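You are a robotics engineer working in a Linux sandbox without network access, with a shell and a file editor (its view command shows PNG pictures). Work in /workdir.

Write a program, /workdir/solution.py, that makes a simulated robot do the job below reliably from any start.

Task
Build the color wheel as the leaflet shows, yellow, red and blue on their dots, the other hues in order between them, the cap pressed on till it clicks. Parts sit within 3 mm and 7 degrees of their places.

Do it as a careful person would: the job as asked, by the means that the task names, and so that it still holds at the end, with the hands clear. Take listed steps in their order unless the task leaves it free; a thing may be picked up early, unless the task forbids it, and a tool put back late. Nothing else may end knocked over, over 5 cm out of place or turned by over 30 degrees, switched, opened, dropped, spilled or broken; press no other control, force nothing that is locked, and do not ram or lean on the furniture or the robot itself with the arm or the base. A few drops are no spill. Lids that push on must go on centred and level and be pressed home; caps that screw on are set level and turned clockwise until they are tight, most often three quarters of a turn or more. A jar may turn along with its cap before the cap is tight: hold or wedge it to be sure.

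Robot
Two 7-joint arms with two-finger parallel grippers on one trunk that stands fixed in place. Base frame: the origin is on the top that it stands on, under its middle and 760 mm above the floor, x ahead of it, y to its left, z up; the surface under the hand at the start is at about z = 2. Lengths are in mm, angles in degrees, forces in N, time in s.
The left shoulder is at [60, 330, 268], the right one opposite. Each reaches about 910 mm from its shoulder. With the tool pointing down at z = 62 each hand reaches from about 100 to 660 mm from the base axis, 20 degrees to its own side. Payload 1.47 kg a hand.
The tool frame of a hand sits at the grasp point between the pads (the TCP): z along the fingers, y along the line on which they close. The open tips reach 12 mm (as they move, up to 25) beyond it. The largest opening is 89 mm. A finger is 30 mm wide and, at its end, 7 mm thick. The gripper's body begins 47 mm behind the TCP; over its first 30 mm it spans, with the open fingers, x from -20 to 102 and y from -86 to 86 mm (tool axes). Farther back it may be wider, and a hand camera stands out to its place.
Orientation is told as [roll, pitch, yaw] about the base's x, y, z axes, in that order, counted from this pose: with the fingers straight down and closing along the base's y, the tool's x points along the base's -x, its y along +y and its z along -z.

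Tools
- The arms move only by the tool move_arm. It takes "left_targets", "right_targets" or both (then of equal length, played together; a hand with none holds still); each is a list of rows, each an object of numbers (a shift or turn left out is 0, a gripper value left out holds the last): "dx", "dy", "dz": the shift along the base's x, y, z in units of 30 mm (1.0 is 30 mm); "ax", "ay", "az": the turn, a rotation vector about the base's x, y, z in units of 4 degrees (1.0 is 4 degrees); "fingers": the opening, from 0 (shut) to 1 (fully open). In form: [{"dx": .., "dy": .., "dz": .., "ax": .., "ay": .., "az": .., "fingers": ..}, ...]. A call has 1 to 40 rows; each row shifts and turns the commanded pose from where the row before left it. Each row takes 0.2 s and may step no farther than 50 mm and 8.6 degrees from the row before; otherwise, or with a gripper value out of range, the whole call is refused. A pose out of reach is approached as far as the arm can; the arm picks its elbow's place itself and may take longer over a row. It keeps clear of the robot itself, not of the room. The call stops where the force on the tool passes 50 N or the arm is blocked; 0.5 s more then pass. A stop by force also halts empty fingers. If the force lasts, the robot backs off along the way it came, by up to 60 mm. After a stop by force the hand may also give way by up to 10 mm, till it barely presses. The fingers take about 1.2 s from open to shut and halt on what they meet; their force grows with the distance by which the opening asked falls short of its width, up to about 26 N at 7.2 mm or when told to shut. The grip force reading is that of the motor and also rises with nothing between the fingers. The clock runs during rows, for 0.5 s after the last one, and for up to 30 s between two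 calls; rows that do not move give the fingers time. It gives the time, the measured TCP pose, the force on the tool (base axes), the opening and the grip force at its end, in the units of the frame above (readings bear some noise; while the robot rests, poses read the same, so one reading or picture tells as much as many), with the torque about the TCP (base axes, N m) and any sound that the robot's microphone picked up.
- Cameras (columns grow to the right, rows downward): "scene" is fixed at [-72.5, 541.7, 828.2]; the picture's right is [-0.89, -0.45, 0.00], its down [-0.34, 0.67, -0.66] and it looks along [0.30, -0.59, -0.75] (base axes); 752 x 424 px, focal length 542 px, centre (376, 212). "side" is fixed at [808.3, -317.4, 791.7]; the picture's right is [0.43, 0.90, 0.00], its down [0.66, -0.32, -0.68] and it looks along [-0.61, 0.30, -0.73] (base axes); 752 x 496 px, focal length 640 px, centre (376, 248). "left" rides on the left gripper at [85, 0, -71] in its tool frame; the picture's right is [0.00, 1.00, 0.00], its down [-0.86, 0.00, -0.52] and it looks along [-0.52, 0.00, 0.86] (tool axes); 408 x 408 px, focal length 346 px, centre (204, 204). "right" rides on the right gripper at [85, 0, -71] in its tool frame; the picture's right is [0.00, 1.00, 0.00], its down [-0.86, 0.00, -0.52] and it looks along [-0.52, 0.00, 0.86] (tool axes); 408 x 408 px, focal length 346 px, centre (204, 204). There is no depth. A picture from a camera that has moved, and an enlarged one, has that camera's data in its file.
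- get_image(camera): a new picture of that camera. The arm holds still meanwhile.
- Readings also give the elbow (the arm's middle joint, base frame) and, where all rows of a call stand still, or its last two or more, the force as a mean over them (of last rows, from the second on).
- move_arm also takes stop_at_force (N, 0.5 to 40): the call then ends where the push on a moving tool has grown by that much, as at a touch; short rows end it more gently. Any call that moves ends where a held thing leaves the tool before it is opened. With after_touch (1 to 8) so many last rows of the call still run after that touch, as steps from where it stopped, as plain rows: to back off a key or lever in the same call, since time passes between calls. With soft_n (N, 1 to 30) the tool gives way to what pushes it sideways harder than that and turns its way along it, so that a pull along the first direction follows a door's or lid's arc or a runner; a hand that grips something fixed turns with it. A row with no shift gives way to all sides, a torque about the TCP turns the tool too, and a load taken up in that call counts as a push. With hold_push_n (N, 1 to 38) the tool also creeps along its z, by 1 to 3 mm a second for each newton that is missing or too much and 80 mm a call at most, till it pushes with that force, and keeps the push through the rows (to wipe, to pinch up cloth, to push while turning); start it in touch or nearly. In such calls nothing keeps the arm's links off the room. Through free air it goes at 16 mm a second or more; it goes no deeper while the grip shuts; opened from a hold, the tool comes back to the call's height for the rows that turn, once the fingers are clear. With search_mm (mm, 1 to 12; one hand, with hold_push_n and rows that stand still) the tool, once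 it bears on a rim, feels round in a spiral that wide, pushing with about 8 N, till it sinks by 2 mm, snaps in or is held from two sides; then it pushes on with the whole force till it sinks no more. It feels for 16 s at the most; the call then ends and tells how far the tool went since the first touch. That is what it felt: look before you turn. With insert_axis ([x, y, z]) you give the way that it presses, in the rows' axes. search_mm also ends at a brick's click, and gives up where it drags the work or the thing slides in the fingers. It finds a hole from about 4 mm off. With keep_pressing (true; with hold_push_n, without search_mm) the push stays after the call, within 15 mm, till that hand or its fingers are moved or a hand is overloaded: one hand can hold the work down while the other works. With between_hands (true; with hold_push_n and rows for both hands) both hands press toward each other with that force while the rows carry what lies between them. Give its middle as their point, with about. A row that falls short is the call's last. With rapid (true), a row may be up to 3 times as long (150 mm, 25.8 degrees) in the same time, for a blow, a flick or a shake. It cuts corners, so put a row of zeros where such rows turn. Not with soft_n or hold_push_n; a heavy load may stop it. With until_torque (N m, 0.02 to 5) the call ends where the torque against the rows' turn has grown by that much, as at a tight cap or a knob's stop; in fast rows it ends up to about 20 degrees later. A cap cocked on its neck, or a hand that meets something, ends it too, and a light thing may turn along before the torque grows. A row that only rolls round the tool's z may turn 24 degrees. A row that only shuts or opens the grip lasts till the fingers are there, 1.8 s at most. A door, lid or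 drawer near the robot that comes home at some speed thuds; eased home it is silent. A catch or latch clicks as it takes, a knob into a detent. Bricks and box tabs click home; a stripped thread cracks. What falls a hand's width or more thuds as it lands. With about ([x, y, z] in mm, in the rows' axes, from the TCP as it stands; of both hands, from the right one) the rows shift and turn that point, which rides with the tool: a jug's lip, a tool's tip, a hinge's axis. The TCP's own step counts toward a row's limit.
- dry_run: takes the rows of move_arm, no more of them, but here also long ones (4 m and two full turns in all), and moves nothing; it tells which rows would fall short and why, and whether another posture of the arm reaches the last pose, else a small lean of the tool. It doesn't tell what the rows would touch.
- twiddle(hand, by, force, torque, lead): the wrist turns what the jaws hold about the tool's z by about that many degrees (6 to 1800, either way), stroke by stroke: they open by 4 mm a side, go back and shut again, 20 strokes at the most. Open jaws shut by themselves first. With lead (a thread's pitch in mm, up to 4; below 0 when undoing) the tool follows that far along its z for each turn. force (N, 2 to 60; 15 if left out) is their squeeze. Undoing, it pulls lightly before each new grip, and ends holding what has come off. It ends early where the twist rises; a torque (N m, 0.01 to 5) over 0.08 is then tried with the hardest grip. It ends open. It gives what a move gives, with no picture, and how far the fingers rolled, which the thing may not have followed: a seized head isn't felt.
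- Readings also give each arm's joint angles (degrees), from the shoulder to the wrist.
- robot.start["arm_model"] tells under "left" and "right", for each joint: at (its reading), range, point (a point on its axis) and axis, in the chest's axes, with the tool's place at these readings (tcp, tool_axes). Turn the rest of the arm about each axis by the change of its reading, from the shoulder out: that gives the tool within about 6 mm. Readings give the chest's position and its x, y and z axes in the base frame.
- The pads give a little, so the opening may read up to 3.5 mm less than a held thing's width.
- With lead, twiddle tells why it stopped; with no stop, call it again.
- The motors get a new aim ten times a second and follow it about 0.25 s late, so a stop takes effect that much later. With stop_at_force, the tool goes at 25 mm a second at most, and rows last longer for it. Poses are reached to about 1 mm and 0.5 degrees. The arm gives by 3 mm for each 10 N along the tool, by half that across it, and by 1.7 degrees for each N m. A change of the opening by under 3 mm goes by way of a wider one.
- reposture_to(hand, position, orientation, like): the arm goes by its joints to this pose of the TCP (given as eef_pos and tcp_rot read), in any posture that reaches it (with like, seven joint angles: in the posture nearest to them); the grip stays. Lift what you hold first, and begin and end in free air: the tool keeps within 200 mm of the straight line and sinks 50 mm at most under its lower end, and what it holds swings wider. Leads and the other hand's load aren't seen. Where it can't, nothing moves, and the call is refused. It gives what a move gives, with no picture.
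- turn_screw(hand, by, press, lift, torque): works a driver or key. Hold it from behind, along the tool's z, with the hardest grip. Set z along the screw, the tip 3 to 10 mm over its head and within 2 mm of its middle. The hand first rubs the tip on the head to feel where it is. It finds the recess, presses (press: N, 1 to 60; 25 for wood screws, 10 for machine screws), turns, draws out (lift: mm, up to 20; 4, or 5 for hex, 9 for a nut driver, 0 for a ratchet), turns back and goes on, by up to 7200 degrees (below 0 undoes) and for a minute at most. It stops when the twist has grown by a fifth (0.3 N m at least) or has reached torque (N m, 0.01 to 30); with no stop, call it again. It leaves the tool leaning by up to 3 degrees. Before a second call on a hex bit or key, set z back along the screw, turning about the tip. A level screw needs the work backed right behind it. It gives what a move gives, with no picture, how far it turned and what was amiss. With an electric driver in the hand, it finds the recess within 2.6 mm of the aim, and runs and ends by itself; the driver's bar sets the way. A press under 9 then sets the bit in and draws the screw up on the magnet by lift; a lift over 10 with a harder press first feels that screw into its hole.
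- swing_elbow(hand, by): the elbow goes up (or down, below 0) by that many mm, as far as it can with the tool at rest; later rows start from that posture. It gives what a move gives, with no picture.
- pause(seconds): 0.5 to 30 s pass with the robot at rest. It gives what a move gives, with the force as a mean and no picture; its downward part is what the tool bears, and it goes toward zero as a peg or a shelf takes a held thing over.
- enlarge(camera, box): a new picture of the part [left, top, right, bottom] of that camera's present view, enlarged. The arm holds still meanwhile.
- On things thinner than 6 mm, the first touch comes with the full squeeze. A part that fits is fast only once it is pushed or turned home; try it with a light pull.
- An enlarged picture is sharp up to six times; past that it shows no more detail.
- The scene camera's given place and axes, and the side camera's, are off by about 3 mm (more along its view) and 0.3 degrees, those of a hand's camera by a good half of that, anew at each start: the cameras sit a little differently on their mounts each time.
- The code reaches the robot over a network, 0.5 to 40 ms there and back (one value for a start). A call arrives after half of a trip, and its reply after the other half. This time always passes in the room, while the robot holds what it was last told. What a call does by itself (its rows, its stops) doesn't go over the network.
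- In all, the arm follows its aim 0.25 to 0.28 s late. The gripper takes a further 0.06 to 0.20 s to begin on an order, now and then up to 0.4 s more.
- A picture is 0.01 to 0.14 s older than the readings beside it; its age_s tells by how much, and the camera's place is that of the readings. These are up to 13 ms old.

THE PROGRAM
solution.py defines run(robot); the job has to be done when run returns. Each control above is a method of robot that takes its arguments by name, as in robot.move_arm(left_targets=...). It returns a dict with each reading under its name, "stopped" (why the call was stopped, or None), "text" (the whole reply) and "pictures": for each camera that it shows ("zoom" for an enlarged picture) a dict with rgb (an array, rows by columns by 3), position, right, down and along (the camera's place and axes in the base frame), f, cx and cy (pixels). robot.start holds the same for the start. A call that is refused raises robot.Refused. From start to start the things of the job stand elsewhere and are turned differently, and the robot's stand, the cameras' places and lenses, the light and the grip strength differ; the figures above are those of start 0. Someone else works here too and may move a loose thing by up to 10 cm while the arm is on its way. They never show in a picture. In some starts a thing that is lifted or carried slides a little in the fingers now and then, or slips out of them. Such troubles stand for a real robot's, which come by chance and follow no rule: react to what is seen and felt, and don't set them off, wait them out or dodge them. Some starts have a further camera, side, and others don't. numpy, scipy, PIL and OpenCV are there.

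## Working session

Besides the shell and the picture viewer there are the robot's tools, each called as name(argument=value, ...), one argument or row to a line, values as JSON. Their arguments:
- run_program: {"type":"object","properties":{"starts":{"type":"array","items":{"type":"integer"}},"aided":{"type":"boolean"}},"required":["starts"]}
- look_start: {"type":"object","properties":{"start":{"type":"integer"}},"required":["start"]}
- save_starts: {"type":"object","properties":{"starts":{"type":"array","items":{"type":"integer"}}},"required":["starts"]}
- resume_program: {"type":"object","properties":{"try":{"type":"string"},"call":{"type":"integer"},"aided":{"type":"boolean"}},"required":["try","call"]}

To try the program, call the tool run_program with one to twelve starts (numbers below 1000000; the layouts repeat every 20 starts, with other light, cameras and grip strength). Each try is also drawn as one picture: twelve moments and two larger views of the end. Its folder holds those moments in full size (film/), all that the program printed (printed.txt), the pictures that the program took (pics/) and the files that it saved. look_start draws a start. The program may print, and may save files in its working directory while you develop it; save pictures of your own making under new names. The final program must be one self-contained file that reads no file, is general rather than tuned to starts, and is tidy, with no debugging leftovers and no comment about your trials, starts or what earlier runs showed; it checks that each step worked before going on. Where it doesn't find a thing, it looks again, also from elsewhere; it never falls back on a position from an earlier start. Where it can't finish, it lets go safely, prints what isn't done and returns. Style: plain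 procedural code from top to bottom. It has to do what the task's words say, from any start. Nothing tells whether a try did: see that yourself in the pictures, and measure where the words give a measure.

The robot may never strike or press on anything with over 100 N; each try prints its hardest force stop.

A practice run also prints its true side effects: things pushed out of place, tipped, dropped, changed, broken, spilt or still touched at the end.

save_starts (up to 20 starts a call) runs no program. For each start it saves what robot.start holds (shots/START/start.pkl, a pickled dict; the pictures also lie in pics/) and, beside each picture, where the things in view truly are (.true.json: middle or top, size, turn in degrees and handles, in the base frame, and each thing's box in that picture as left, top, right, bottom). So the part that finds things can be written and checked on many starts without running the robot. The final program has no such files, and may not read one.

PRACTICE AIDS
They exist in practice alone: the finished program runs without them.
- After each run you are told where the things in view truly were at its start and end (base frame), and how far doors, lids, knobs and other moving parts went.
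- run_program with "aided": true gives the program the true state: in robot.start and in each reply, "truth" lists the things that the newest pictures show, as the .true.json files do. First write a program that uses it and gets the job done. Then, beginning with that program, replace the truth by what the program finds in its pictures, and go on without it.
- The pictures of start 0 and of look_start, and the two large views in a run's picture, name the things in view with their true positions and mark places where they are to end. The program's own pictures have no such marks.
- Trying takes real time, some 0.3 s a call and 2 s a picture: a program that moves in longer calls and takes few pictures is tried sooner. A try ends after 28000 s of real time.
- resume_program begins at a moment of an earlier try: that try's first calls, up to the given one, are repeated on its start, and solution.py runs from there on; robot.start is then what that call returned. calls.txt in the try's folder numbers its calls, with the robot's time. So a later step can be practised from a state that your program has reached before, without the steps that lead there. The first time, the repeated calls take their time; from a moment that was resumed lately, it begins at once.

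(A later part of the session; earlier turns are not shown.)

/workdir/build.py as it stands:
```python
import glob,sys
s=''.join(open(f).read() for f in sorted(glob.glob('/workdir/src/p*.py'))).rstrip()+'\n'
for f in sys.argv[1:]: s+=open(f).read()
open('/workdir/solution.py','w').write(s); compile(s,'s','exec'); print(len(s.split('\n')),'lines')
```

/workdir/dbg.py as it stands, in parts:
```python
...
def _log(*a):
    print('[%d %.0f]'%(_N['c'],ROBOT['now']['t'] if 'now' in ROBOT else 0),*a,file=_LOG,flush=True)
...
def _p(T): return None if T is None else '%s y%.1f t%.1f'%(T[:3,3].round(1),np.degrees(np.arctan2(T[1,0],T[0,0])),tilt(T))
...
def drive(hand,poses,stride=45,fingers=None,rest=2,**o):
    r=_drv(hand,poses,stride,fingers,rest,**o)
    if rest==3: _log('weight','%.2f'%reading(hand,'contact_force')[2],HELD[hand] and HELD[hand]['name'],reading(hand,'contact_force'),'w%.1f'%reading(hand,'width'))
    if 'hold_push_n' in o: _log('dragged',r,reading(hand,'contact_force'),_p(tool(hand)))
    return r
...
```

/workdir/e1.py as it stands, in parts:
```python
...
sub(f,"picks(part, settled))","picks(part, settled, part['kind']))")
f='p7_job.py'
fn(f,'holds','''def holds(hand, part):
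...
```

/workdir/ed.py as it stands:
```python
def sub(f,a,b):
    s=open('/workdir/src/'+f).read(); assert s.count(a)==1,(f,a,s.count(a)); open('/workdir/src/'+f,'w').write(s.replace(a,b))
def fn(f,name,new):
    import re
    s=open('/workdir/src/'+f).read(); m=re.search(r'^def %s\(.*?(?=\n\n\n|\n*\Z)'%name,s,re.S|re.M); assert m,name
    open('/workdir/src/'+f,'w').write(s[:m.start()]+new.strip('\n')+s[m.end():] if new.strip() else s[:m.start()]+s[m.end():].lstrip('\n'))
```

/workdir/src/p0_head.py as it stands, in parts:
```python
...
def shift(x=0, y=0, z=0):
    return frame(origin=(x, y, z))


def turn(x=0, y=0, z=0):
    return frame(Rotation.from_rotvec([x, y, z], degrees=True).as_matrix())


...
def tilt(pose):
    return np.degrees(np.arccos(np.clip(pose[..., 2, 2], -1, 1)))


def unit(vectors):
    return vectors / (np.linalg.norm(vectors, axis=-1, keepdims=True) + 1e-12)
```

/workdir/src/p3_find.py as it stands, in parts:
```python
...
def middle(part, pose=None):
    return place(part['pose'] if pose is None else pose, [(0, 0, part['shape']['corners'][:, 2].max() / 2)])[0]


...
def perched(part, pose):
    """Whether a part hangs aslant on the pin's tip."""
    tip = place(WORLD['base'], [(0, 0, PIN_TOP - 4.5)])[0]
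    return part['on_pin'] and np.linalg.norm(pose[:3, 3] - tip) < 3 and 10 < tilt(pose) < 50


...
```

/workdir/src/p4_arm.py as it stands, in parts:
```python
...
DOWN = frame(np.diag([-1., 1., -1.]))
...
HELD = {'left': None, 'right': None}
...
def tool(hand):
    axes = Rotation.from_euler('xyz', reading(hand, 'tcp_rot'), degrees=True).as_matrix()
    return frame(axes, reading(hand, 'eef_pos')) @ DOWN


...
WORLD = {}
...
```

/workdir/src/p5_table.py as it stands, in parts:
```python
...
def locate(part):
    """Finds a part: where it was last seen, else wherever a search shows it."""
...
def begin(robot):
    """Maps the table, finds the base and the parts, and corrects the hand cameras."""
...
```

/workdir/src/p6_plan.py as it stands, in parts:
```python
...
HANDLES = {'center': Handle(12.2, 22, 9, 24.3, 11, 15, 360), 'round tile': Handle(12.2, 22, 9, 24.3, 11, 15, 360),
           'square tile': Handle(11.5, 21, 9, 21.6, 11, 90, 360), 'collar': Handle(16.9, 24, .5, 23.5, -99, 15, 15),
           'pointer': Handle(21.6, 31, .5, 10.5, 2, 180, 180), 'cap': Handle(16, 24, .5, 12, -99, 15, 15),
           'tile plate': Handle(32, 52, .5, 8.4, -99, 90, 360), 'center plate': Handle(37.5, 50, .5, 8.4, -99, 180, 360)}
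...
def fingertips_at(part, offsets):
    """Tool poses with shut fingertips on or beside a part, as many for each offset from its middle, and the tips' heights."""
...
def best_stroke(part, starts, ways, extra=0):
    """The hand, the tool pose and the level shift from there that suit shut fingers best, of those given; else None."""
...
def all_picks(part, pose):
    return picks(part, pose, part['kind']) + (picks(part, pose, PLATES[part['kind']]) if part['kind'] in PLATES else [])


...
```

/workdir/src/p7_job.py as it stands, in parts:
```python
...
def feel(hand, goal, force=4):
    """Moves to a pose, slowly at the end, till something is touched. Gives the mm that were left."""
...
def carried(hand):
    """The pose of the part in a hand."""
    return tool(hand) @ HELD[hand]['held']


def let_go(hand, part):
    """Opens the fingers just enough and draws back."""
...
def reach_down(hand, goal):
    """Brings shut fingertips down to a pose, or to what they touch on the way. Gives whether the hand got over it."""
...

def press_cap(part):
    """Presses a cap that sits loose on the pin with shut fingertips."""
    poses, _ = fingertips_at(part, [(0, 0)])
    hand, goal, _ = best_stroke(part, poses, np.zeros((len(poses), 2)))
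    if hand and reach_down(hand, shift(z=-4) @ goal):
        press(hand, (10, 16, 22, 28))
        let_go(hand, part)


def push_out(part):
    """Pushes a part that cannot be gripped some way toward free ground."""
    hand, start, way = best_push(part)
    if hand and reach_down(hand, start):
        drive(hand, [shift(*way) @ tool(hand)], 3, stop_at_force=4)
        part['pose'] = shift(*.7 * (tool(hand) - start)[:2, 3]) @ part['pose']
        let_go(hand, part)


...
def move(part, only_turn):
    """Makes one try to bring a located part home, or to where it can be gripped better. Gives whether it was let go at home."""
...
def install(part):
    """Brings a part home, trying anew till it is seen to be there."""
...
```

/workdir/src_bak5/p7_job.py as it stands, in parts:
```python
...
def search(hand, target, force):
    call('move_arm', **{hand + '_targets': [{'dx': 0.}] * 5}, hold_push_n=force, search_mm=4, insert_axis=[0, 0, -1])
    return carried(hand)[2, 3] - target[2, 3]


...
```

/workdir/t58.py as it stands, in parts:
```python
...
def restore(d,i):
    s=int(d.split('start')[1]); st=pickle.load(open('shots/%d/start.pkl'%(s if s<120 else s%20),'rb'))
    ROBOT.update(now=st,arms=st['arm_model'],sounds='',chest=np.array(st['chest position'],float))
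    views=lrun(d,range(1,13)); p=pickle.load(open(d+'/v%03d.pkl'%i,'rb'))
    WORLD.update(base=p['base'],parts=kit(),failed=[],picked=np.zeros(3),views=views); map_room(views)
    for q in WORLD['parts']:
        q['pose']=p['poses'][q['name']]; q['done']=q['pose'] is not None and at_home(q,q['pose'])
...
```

```bash
cd /workdir; for s in 158 9 17; do echo == $s; awk '/plan collar/{p=1} p' runs/042_start$s/log.txt | grep -v " look \| travel \|weight\|support\|base_in_place\|take_hold True\|follow_base\|stands_home True\|locate" | awk '!($3=="inspect" && $5<0.4 && $5>0) && !($3=="held" && $5=="True" && $0!~/moved \[[^]]*[1-9][0-9]\./)' | sed 's/ s\[[0-9 ]*\]//; s/  */ /g' | cut -c1-105 | uniq -w 50 | head -55; done
```

```text
== 158
[71 122] plan collar right lean 15 pitch 15 c[-1. 0. 17.] rest None (1.7s)
[90 152] RIGPERCH collar [221.2 -5.9 63.7] y125.9 t28.9
[100 163] stands_home False 0.19 collar v[25, 26] [0.5 0. ] 
[115 183] stands_home False 0.14 collar v[30, 31] [0.3 0. ] 
[121 192] inspect collar 0.85 [221.6 -5.8 63. ] y126.7 t34.0 mid [215.7 -8.8 72.8] v[32, 33] 
[121 192] plan collar left lean 19 pitch 15 c[-1. 0. 15.] rest None (2.9s)
[146 232] lower high 0.5 off [ 0. 0.2 -0.2] F[-0.5 0.4 3.3] 
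[146 232] onto_pin True high 0.5 
[156 248] install DONE collar (6.3s)
[165 264] inspect pointer 0.75 [ 266.8 -347.9 16.2] y0.1 t0.1 mid [ 266.8 -347.9 21.6] v[41, 42] (5.9s)
[165 264] plan pointer right lean 15 pitch 15 c[ 9. 0. 12.] rest None 
[184 296] RIGPERCH pointer [221.9 -5.8 67.3] y68.5 t36.2
[194 307] stands_home False 0.21 pointer v[47, 48] [0.4 0.2] 
[209 326] stands_home False 0.21 pointer v[52, 53] [0.1 0.2] 
[215 336] inspect pointer 0.75 [222.7 -5.8 62.4] y-116.4 t34.4 mid [221. -8.3 66.9] v[54, 55] (18.8s)
[215 336] plan pointer left lean 20 pitch 15 c[-9. 0. 12.] rest None 
[238 392] lower high -0.4 off [-0.1 -0.3 -0.2] F[-0.8 0.3 4.1] 
[238 392] onto_pin True high -0.4 
[248 405] install DONE pointer (21.7s)
[248 405] plan pointer right lean 1 pitch 0 c[ 0. 0. 11.] rest None 
[269 433] RIGBIAS pointer 2.0
[272 439] lower high -2.0 off [ 0.4 -0.2 0. ] F[ 0.7 -0.4 0.3] 
[272 439] onto_pin True high -2.0 
[282 454] install DONE pointer 
[282 454] plan pointer right lean 1 pitch 0 c[ 0. 0. 11.] rest None 
[301 477] RIGBIAS pointer -2.0
[303 481] lower high 16.7 off [-0.3 -0.2 -0. ] F[-0.5 -0.8 0.5] 
[305 483] lower high 16.8 off [-1. -0.1 -0. ] F[ 0.3 -0.3 -0.2] 
[307 486] lower high 16.2 off [ 0.3 -1.3 0.1] F[ 0.5 -0.4 1.1] 
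[309 488] lower high 17.0 off [ 1.4 1.7 -0. ] F[-0.4 -0.3 0.4] 
[311 491] lower high 16.6 off [-1.8 0.6 -0. ] F[-0.9 -0.2 0.1] 
[314 496] lower high -0.7 off [ 1.1 -2.6 -0. ] F[ 0.7 -3.5 3.5] 
[314 496] onto_pin True high -0.7 
[324 512] stands_home False 0.27 pointer v[73, 74] [0.2 0.1] 
[339 531] install DONE pointer (1.6s)
[345 540] inspect cap 0.52 [ 315. -279.5 11. ] y-2.1 t0.0 mid [ 315. -279.5 18.5] v[80, 81] (2.8s)
[351 565] inspect cap 0.57 [ 315.1 -279.7 10.5] y9.3 t0.0 mid [ 315.1 -279.7 18. ] v[82, 83] (3.7s)
[374 606] plan cap right lean 15 pitch 15 c[-9. 0. 13.] rest None 
[392 636] lower high 0.7 off [-0. 0.8 0. ] F[-2.2 -1.6 7.1] 
[392 636] onto_pin True high 0.7 
[402 648] best_stroke left [221. -3. 100.3] lean 0 way [0. 0.] 
[412 667] feel short 5.3 F[0.8 0.8 0.8] 
[413 669] ! move_arm stopped in row 7 (left hand): the force on the tool changed by as much as was asked;
[413 669] press True F[-0.4 0.8 1.2] z100.4 
[415 672] press_cap ' snap' 
[422 682] install DONE cap (31.9s)
[429 691] inspect blue tile 0.91 [325.1 265.1 10.8] y170.2 t0.0 mid [325.1 265.1 23.3] v[98, 99] true [32
[429 691] best_stroke left [342.6 282.9 47.1] lean 15 way [-24. -24.] (4.7s)
[438 714] push_out [308.6 248.8 23.3] (5.8s)
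[445 724] inspect blue tile 0.91 [308.1 241. 10.6] y169.9 t0.1 mid [308.1 241. 23.1] v[100, 101] true [30
== 9
[70 122] plan collar right lean 15 pitch 15 c[-1. 0. 17.] rest None (1.8s)
[91 149] RIGPERCH collar [239. -69. 66.1] y-102.3 t29.2
[101 159] stands_home False 0.17 collar v[26, 27] [0.7 0. ] 
[116 180] stands_home False 0.20 collar v[31, 32] [0.5 0. ] 
[122 190] inspect collar 0.88 [239.1 -69.1 63.1] y-97.7 t32.0 mid [232.9 -69.2 73.1] v[33, 34] 
[122 190] plan collar left lean 18 pitch 15 c[ 5. 0. 15.] rest None (3.0s)
[145 228] lower high 0.6 off [-0. -0.1 0. ] F[0.2 1.1 3.5] 
[145 228] onto_pin True high 0.6 
[155 245] install DONE collar (6.4s)
[164 258] inspect pointer 0.80 [ 257.6 -425. 16.6] y176.1 t0.1 mid [ 257.6 -425. 22. ] v[41, 42] (5.8s)
[164 258] plan pointer right lean 15 pitch 15 c[ 9. 0. 12.] rest None 
[183 290] RIGPERCH pointer [239.5 -68.7 69. ] y-88.2 t36.1
[193 301] stands_home False 0.36 pointer v[47, 48] [0.4 0.1] 
[208 319] stands_home False 0.19 pointer v[52, 53] [0. 0.2] 
[214 329] inspect pointer 0.86 [239. -69. 63.7] y89.9 t29.9 mid [239.3 -71.6 68.4] v[54, 55] (14.0s)
[214 329] plan pointer right lean 15 pitch 15 c[ 9. 0. 12.] rest None 
[233 366] lower high 0.5 off [-0.3 -0.4 -0.2] F[-1.4 -0.4 2.9] 
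[233 366] onto_pin True high 0.5 
[243 382] install DONE pointer (16.8s)
[243 382] plan pointer left lean 1 pitch 0 c[ 0. 0. 11.] rest None 
[264 410] RIGBIAS pointer 2.0
[267 416] lower high -0.1 off [-0.8 -0.5 0. ] F[-0.5 -1.5 3.9] 
[267 416] onto_pin True high -0.1 
[277 430] install DONE pointer 
[277 430] plan pointer left lean 1 pitch 0 c[ 0. 0. 11.] rest None 
[315 478] RIGBIAS pointer -2.0
[317 480] lower high 16.3 off [-1.5 0.1 -0.1] F[-0.7 -0.1 0. ] 
[319 483] lower high 17.6 off [ 0.9 0.2 -0.1] F[0.3 0.6 0.3] 
[322 488] lower high 0.0 off [-1.3 -0.8 -0.1] F[1.2 2.8 2.1] 
[322 488] onto_pin True high 0.0 
[332 502] install DONE pointer 
[341 518] inspect cap 0.83 [ 336.9 -364.2 10.3] y2.6 t0.0 mid [ 336.9 -364.2 17.8] v[79, 80] 
[341 518] plan cap right lean 0 pitch 0 c[ 0. 0. 13.] rest None 
[359 547] lower high 1.4 off [-0.4 -0.1 -0.2] F[-0.3 -2.1 6.9] 
[359 547] onto_pin True high 1.4 
[369 560] best_stroke right [238.2 -67.2 100.2] lean 0 way [0. 0.] 
[375 574] feel short 5.5 F[ 0.2 -0.2 1.1] 
[376 576] ! move_arm stopped in row 6 (right hand): the force on the tool changed by as much as was asked
[376 576] press True F[0.2 0.5 0. ] z101.2 
[378 579] press_cap ' snap' 
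[385 588] install DONE cap (3.7s)
[395 602] inspect blue tile 0.89 [325. 165.3 10.5] y170.2 t0.0 mid [325. 165.3 23. ] v[89, 90] true [325.
[395 602] best_stroke left [333. 179.4 52.9] lean 15 way [-17. -29.] (5.5s)
[404 626] push_out [318.1 152.4 23. ] (6.6s)
[411 635] inspect blue tile 0.92 [316.8 150.7 10.6] y171.6 t0.0 mid [316.7 150.7 23.1] v[91, 92] true [31
== 17
[96 195] plan collar right lean 45 pitch 45 c[-14. 0. 20.] rest None (2.0s)
[97 203] ! refused reposture_to it found no way there; nothing moved [ 152. -546. 99.] [-103. -38. 0. 180
[102 211] ! refused reposture_to it found no way there; nothing moved [ 190. -498. 117.] [ -92. -44. 0. 1
[102 211] take_hold False w24.1 
[110 223] inspect collar 0.56 [ 171.7 -550.9 11. ] y-81.8 t92.0 mid [ 160.2 -548.1 10.6] v[29, 30] (5.9s)
[116 247] inspect collar 0.58 [ 171.6 -550.9 10.9] y-89.6 t91.8 mid [ 160.1 -548.1 10.6] v[31, 32] (7.9s)
[139 297] inspect collar 0.46 [ 148.2 -545.2 10.2] y75.4 t89.6 mid [ 159.7 -548. 10.3] v[37, 38] (4.5s)
[139 297] plan collar right lean 28 pitch 60 c[15. 0. 18.] rest None (1.9s)
[149 317] take_hold False w0.0 
[178 381] inspect collar 0.69 [ 75.5 -602.1 10.2] y-99.5 t89.5 mid [ 87. -604.5 10.3] v[46, 47] (3.9s)
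[178 381] plan collar right lean 30 pitch 60 c[15. 0. 18.] rest None (1.6s)
[188 402] hover NONE gap [array([-175.9]), array([-167.9]), array([-159.9])] 
[197 416] lower high 9.8 off [ 9.8 0.4 -0. ] F[-0.5 -0.4 0.8] 
[200 420] put_aside [264.9 4.3 18.3] y-57.4 t89.5 (1.1s)
[207 432] inspect collar 0.73 [265.1 4. 18.4] y-141.6 t89.6 mid [258.6 13.9 18.5] v[51, 52] (2.7s)
[207 432] plan collar right lean 46 pitch 45 c[-14. 0. 20.] rest None (3.2s)
[228 463] lower high 26.1 off [ 0.1 -0.8 -0.1] F[-0.1 -0.9 0.4] 
[230 466] lower high 26.4 off [0.9 1.8 0.1] F[ 0.2 -0.5 0.7] 
[233 472] lower high -0.9 off [-1.9 0. 0.1] F[-0.3 2.7 -0.2] 
[233 472] onto_pin True high -0.9 
[243 488] install DONE collar (70.6s)
[250 498] inspect pointer 0.71 [ 266.9 -547.9 16.3] y-0.1 t0.1 mid [ 266.9 -547.9 21.7] v[60, 61] (8.1s)
[250 498] plan pointer right lean 15 pitch 15 c[ 9. 0. 12.] rest None 
[270 532] RIGPERCH pointer [ 269. -194.7 70.2] y0.9 t36.1
[280 546] stands_home False 0.34 pointer v[66, 67] [0.6 0.5] 
[295 568] stands_home False 0.22 pointer v[71, 72] [0.2 0.2] 
[301 578] inspect pointer 0.85 [ 267.5 -194.3 64.3] y-179.9 t37.9 mid [ 264.2 -194.8 68.5] v[73, 74] (16.
[301 578] plan NONE (5.3s)
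[301 578] best_stroke right [ 280. -195. 112.1] lean 15 way [-34. 0.] (4.9s)
[310 625] push_out [ 240.8 -195.4 68.5] (6.1s)
[323 663] inspect pointer 0.89 [ 267.6 -194.3 64. ] y-179.9 t38.1 mid [ 264.3 -194.9 68.3] v[77, 78] (7.7
[323 663] plan NONE (5.4s)
[323 663] best_stroke right [ 279.5 -199.2 109.2] lean 15 way [-33. 9.] (5.4s)
[332 701] push_out [ 240.9 -188.7 68.3] (6.6s)
[345 736] inspect pointer 0.87 [ 267.7 -194.3 63.7] y-179.9 t38.0 mid [ 264.4 -194.8 67.9] v[81, 82] (6.7
[345 736] plan NONE (6.0s)
[345 736] best_stroke right [ 279.6 -199.1 109. ] lean 15 way [-33. 9.] (5.5s)
[354 775] push_out [ 241.6 -187.5 67.9] (6.8s)
[367 811] inspect pointer 0.87 [ 267.6 -194.3 64. ] y179.5 t37.7 mid [ 264.3 -194.8 68.3] v[85, 86] (6.6s
[367 811] plan NONE (6.3s)
[367 811] best_stroke right [ 279.5 -199.1 109.1] lean 15 way [-33. 9.] (5.0s)
[368 832] RIGFAIL rig time
[378 846] inspect blue tile 0.92 [325. 65.2 10.2] y170.0 t0.0 mid [325. 65.2 22.7] v[87, 88] true [325.0,
[378 846] best_stroke left [324.9 81.4 46.8] lean 15 way [ -0. -34.] (5.7s)
[384 865] feel short 1.1 F[-0.6 -0.4 1.2] 
[387 871] push_out [325.3 42.3 22.7] (6.8s)
[394 880] inspect blue tile 0.90 [332.9 33.7 10.6] y166.9 t0.0 mid [332.9 33.7 23.1] v[89, 90] true [333.
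```

```bash
cd /workdir && sed -n '1,/^def backed/p' src/p6_plan.py | head -48; sed -n '/^def grip_costs/,/^def homes/p;/^def all_picks/,$p' src/p6_plan.py; cat > t74.py <<'E'
from t58 import *
restore('runs/042_start17',77); part=WORLD['parts'][-2]; part['pose']=shift(267.6,-194.3,64)@turn(z=180)@turn(y=38); print(middle(part))
G=HANDLES['pointer'].grips if hasattr(HANDLES['pointer'],'grips') else None
print(HANDLES['pointer']._fields)
for w in all_picks(part,part['pose']): print([x if not hasattr(x,'shape') else x.shape for x in w])
E
OMP_NUM_THREADS=1 python t74.py
```

```text
# ---------------------------------------------------------------- choosing a grip

# Width of the knob or body, the opening to go round it, the heights between which it is gripped, the height that the
# pads must stay above, the degrees between the ways to close on it and between turns that leave the part alike.
Handle = collections.namedtuple('Handle', 'width opening low high floor closings alike')
HANDLES = {'center': Handle(12.2, 22, 9, 24.3, 11, 15, 360), 'round tile': Handle(12.2, 22, 9, 24.3, 11, 15, 360),
           'square tile': Handle(11.5, 21, 9, 21.6, 11, 90, 360), 'collar': Handle(16.9, 24, .5, 23.5, -99, 15, 15),
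           'pointer': Handle(21.6, 31, .5, 10.5, 2, 180, 180), 'cap': Handle(16, 24, .5, 12, -99, 15, 15),
           'tile plate': Handle(32, 52, .5, 8.4, -99, 90, 360), 'center plate': Handle(37.5, 50, .5, 8.4, -99, 180, 360)}
# A part whose knob is hard to get at can be taken by either end of its plate, and set down in a better place.
PLATES = {'center': 'center plate', 'round tile': 'tile plate', 'square tile': 'tile plate'}


def profiles(handle):
    """Tool poses on a part that close along its y, and what each costs for a less sure hold."""
    axis, found = np.linspace((0, 0, handle.low), (0, 0, handle.high), 40), []
    for pitch, aside in itertools.product(range(-180, 180, 15), (0, -6, 6, -11.5, 11.5) + (-16, 16) * (handle.floor < 0)):
        fitting = []
        for depth in np.arange(8.5, -3, -1):
            grip = shift(z=(handle.low + handle.high) / 2) @ turn(y=pitch) @ DOWN @ shift(-aside, 0, depth - 25)
            x, _, z = place(inverse(grip), axis).T
            contact = ((np.abs(x) < 14) & (z < 24)).mean() * (handle.high - handle.low)
            if contact > 5.5 and place(grip, box((-15.5, 15.5), (0,), (0, 25)))[:, 2].min() >= handle.floor:
                fitting.append((grip, 30 / contact + abs(aside) / 20))
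        found += fitting[:8:2] if handle.floor < 0 else fitting[:1]
    return np.array([grip for grip, _ in found]), np.array([cost for _, cost in found])


def at_both_ends(grips, costs):
    return np.concatenate([turn(z=90) @ shift(x=end) @ grips for end in (-8, 8)]), np.tile(costs + 6, 2)


PROFILES = {name: at_both_ends(*profiles(handle)) if name in PLATES.values() else profiles(handle) for name, handle in HANDLES.items()}
APPROACH = 65


def backed(poses, distance):
def grip_costs(hand, handle, pose, width, maps, wanted=slice(None)):
    """The cost of each of a handle's profiles at each turn about the part's axis."""
    grips, step = PROFILES[handle][0], HANDLES[handle].closings // 15
    costs = np.full((len(grips), len(TURNS)), np.inf)
    poses = pose @ TURNS[::step] @ grips[wanted, None]
    costs[wanted, ::step] = ease(hand, poses.reshape(-1, 4, 4), width, maps).reshape(poses.shape[:2])
    return costs


def alike(part, pose):
    """The poses that a part may be taken to have. A round one is turned to have its y level."""
    if is_round(part):
        pose = pose @ turn(z=np.degrees(np.arctan2(pose[2, 1], pose[2, 0])))
    return [pose, pose @ shift(z=24) @ turn(y=180)] if part['kind'] == 'collar' else [pose]


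def picks(part, start, handle):
    """The ways to pick a part up by a handle: hand, the pose that it is taken to have, handle, and the costs of the grips."""
    maps, poses = obstacles(part), alike(part, start)
    if is_round(part) and tilt(start) > 45:
        poses += [pose @ turn(z=7.5) for pose in poses]
    return [(hand, pose, handle, grip_costs(hand, handle, pose, HANDLES[handle].opening, maps) + PROFILES[handle][1][:, None])
            for hand, pose in itertools.product(SIDES, poses)]


def best_move(part, ways, target):
    """The cheapest of the ways to pick a part up that also lets it be put at a pose: cost, hand, pose, handle and grip."""
    maps, moves = obstacles(part), []
    for hand, pose, handle, costs in ways:
        least = costs.min(1)
        cheap = np.isfinite(least) & (least <= np.sort(least)[:60].max())
        put = grip_costs(hand, handle, target, HANDLES[handle].width + 6, maps, cheap)
        costs = costs + np.min([np.roll(put, k, 1) for k in range(0, len(TURNS), HANDLES[handle].alike // 15)], 0)
        profile, k = np.unravel_index(costs.argmin(), costs.shape)
        moves.append((costs[profile, k], hand, pose, handle, TURNS[k] @ PROFILES[handle][0][profile]))
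    return min(moves, key=lambda move: move[0])


def homes(part):
def all_picks(part, pose):
    return picks(part, pose, part['kind']) + (picks(part, pose, PLATES[part['kind']]) if part['kind'] in PLATES else [])


def next_cost(part, rest):
    """What the next move of a part that is set down so would cost: to right an overturned plate, else to go home."""
    if overturned(rest) and part['kind'] in PLATES:
        return best_move(part, all_picks(part, rest), righted(part, rest))[0]
    settled = rest if overturned(rest) else shift(*rest[:2, 3], lowest(part, rest)) @ turn(z=twist(rest)[5])
    return way_home(part, picks(part, settled, part['kind']))[0]


def plan(part):
    """A hand, the part's pose, a handle and a grip that take it home, or to the pose to rest it in that follows; else None."""
    pose = part['pose']
    cost, *move = way_home(part, picks(part, pose, part['kind']))
    if cost < (55 if overturned(pose) and part['kind'] != 'cap' else 35):
        return *move, None
    ways = all_picks(part, pose)
    attitudes = [np.eye(4), pose] + [turn(y=90)] * (part['kind'] == 'cap')
    if overturned(pose) and part['kind'] != 'collar':
        attitudes.append(righted(part, pose))
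    for poses in rests(part, attitudes):
        moves = [(best_move(part, ways, rest), rest) for rest in poses]
        for first, rest in sorted(moves, key=lambda pair: (overturned(pair[1]), pair[0][0])):
            if first[0] < cost and next_cost(part, rest) < min(50, cost - 12):
                return *first[1:], rest
    return (*move, None) if np.isfinite(cost) else None


[ 264.28 -194.3    68.26]
('width', 'opening', 'low', 'high', 'floor', 'closings', 'alike')
['left', (4, 4), 'pointer', (7, 24)]
['right', (4, 4), 'pointer', (7, 24)]
```

```bash
cd /workdir && python - <<'E'
from ed import *
fn('p7_job.py','press_cap','''def tap(part, offset, depth, forces=()):
    """Sets shut fingertips on a part, off its middle, and goes so much deeper. Then presses with the forces, for the cap."""
    poses, _ = fingertips_at(part, [offset])
    hand, goal, _ = best_stroke(part, poses, np.zeros((len(poses), 2)))
    if hand and reach_down(hand, shift(z=-depth) @ goal):
        press(hand, forces)
        let_go(hand, part)''')
sub('p7_job.py','''        push_out(part)
        return False''','''        if np.linalg.norm(middle(part)[:2] - WORLD['base'][:2, 3]) > 10:
            push_out(part)
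        elif part['kind'] == 'pointer' and perched(part, part['pose']):  # Tipped level, it slides down the pin.
            tap(part, -32 * unit(part['pose'][:2, 2]), 35)
        return False''')
sub('p7_job.py','''            press_cap(part)
''','''            tap(part, (0, 0), 4, (10, 16, 22, 28))
''')
E
grep -n press_cap src/*.py; cat > x8.py <<'E'

# ======== rig: perch, tap
_D={'todo':None,'until':1e9}
_op=onto_pin
def onto_pin(hand,target,m):
    part=HELD[hand]
    if part['kind']!='pointer': return _op(hand,target,m)
    a=36; T=tool(hand); c=np.r_[carried(hand)[:2,3],carried(hand)[2,3]]
    G=min((shift(*c)@turn(*s*a*T[:3,1])@shift(*-c)@T for s in (1,-1)),key=lambda G:tilt(G@DOWN))
    drive(hand,[G],5); feel(hand,shift(z=-8.3)@G,2); _log('RIGPERCH',part['name'],_p(carried(hand))); return True
def build(robot):
    global plan, press, onto_pin
    begin(robot); P={p['name']:p for p in WORLD['parts']}; p=P['pointer']
    _pr=press
    def press(hand,forces):
        if len(forces)>2: _pr(hand,forces)
    install(P['collar']); locate(p); move(p,False); onto_pin=_op; locate(p); _pl=plan; plan=lambda p:None
    move(p,False); plan=_pl; install(p); install(P['cap'])
E
python build.py dbg.py x8.py
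```

```text
1932 lines
```

run_program(
  starts=[4],
  aided=true,
)

```text
start 4: the program ran to its end; ended at 405 s after 245 calls; force stops 0; side effects: none; picture: runs/043_start4/film.png
truly, at the start (base frame, mm): color wheel base middle [266.0, -88.0, 35.0], turned -92.0 degrees; yellow tile middle [267.0, 166.0, 23.0], turned -90.0 degrees; amber tile middle [325.0, 111.0, 21.0], turned -98.0 degrees; orange tile middle [209.0, 221.0, 23.0], turned 90.0 degrees; vermilion tile middle [329.0, 295.0, 21.0], turned -5.0 degrees; red tile middle [216.0, 72.0, 20.0], turned -97.0 degrees; magenta tile middle [325.0, 221.0, 21.0], turned -105.0 degrees; violet tile middle [209.0, 276.0, 23.0], turned -90.0 degrees; indigo tile middle [267.0, 221.0, 21.0], turned -98.0 degrees; blue tile middle [325.0, 165.0, 23.0], turned 80.0 degrees; teal tile middle [209.0, 165.0, 21.0], turned -80.0 degrees; green tile middle [267.0, 111.0, 23.0], turned 90.0 degrees; lime tile middle [267.0, 314.0, 18.0], turned 139.0 degrees; yellow center piece middle [257.0, -354.0, 23.0], turned -88.0 degrees; red center piece middle [320.0, -307.0, 23.0], turned -93.0 degrees; blue center piece middle [191.0, -284.0, 23.0], turned -90.0 degrees
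truly, at the end (base frame, mm): color wheel base middle [265.0, -87.0, 35.0], turned -92.0 degrees; yellow tile middle [267.0, 166.0, 23.0], turned -90.0 degrees; amber tile middle [325.0, 111.0, 21.0], turned -98.0 degrees; orange tile middle [209.0, 221.0, 23.0], turned 90.0 degrees; vermilion tile middle [329.0, 295.0, 21.0], turned -5.0 degrees; red tile middle [216.0, 72.0, 20.0], turned -97.0 degrees; magenta tile middle [325.0, 221.0, 21.0], turned -105.0 degrees; violet tile middle [209.0, 276.0, 23.0], turned -90.0 degrees; indigo tile middle [267.0, 221.0, 21.0], turned -98.0 degrees; blue tile middle [325.0, 165.0, 23.0], turned 80.0 degrees; teal tile middle [209.0, 165.0, 21.0], turned -80.0 degrees; green tile middle [267.0, 111.0, 23.0], turned 90.0 degrees; lime tile middle [267.0, 314.0, 18.0], turned 139.0 degrees; yellow center piece middle [257.0, -354.0, 23.0], turned -88.0 degrees; red center piece middle [320.0, -307.0, 23.0], turned -93.0 degrees; blue center piece middle [191.0, -284.0, 23.0], turned -90.0 degrees
Not done: blue center piece, red center piece, yellow center piece, blue tile, red tile, yellow tile, green tile, violet tile, orange tile, lime tile, teal tile, indigo tile, magenta tile, vermilion tile, amber tile.
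```

```bash
cd /workdir; for s in 4; do echo == $s; awk '/RIGPERCH/{p=1} p' runs/043_start$s/log.txt | grep -v " look \|weight\|support\|base_in_place\|follow_base" | sed 's/ s\[[0-9 ]*\]//; s/  */ /g' | cut -c1-115 | uniq -w 50 | head -45; done
```

```text
== 4
[130 208] RIGPERCH pointer [265.3 -87.6 69.7] y-2.3 t35.9
[140 219] inspect pointer 0.88 [265. -87.5 63.6] y-179.1 t35.9 mid [261.9 -87.2 68. ] v[35, 36] (13.4s)
[140 219] locate pointer 14.5 mm 35.9 deg [-0.4 0.2 14.5 54.9 -4.5] (13.4s)
[140 219] best_stroke right [293.7 -90.4 126.4] lean 0 way [0. 0.] 
[155 259] inspect pointer 0.66 [265.2 -87.5 50.2] y6.6 t0.1 mid [265.1 -87.5 55.6] v[37, 38] (17.7s)
[155 259] locate pointer 1.1 mm 8.1 deg [-0.3 0.3 1.1 -0. -0.1] (17.7s)
[155 259] plan pointer right lean 0 pitch 0 c[ 0. 0. 11.] rest None 
[163 288] take_hold True w21.9 
[164 290] swivel 
[174 304] stands_home False 0.44 pointer v[40, 41] [0.4 0. ] 
[189 325] stands_home True 0.70 pointer v[45, 46] [0.4 1. ] 
[189 325] install DONE pointer (19.6s)
[195 332] inspect cap 0.83 [ 300.4 -383.6 10. ] y-3.1 t0.0 mid [ 300.4 -383.6 17.6] v[47, 48] 
[195 332] locate cap 303.1 mm 0.0 deg 
[195 332] plan cap right lean 15 pitch 15 c[ 9. 0. 13.] rest None 
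[203 344] take_hold True w16.2 
[209 352] held v50 True w16.2 n42 moved [-0. 0.1 -0.3 -0.1 0. 0. ] off [ 0.6 0. 25.8 -0.4 -0.2 135. ]
[213 355] held v52 True w16.2 n42 moved [ 0.1 -0. -0.1 0. -0. -0.1] off [ -1.3 -0.3 12.5 -0.3 0.1 135. ]
[215 356] held v53 True w16.2 n2 moved [ 0.1 -0. -0.1 0. -0. -0. ] off [ 0.2 -0.1 11.6 0.3 -0.2 135. ]
[216 359] lower high 1.3 off [ 0.1 -0.5 -0. ] F[-0.6 -1. 1.8] 
[216 359] onto_pin True high 1.3 
[226 373] stands_home True 0.85 cap v[54, 55] [1.1 0.1] 
[226 373] best_stroke right [265. -86.6 101.5] lean 0 way [0. 0.] 
[232 386] feel short 5.0 F[-0.1 -0.4 0.5] 
[233 388] ! move_arm stopped in row 7 (right hand): the force on the tool changed by as much as was asked; the comm
[233 388] press True F[-0.9 -0.3 0.3] z101.3 
[242 400] stands_home True 0.82 cap v[56, 57] [0.4 0. ] 
[242 400] install DONE cap (3.4s)
```

```bash
cd /workdir && python build.py && rm -rf src_bak15 && cp -r src src_bak15 && cp solution.py cand_044.py && python - <<'E'
import ast,builtins,re
s=open('solution.py').read(); t=ast.parse(s)
loads={n.id for n in ast.walk(t) if isinstance(n,ast.Name) and isinstance(n.ctx,ast.Load)}
stores={n.id for n in ast.walk(t) if isinstance(n,ast.Name) and isinstance(n.ctx,ast.Store)}|{n.name for n in ast.walk(t) if isinstance(n,(ast.FunctionDef,ast.ClassDef))}|{a.arg for a in ast.walk(t) if isinstance(a,ast.arg)}|{(a.asname or a.name) for a in ast.walk(t) if isinstance(a,ast.alias)}|{h.name for h in ast.walk(t) if isinstance(h,ast.ExceptHandler)}
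print('undefined',loads-stores-set(dir(builtins))); print('unused',stores-loads)
print([l for l in s.split('\n') if re.search(r'pickle|open\(|truth|RIG|_log|print\(|trial|earlier run',l)]); print(max(map(len,s.split('\n'))), '\n\n\n\n' in s)
E
```

```text
1834 lines
undefined set()
unused {None, '_', 'run'}
["            print(f'Stopped: {reason}.')", '    print(f"Not done: {\', \'.join(missing)}." if missing else \'The color wheel is built.\')']
142 False
```

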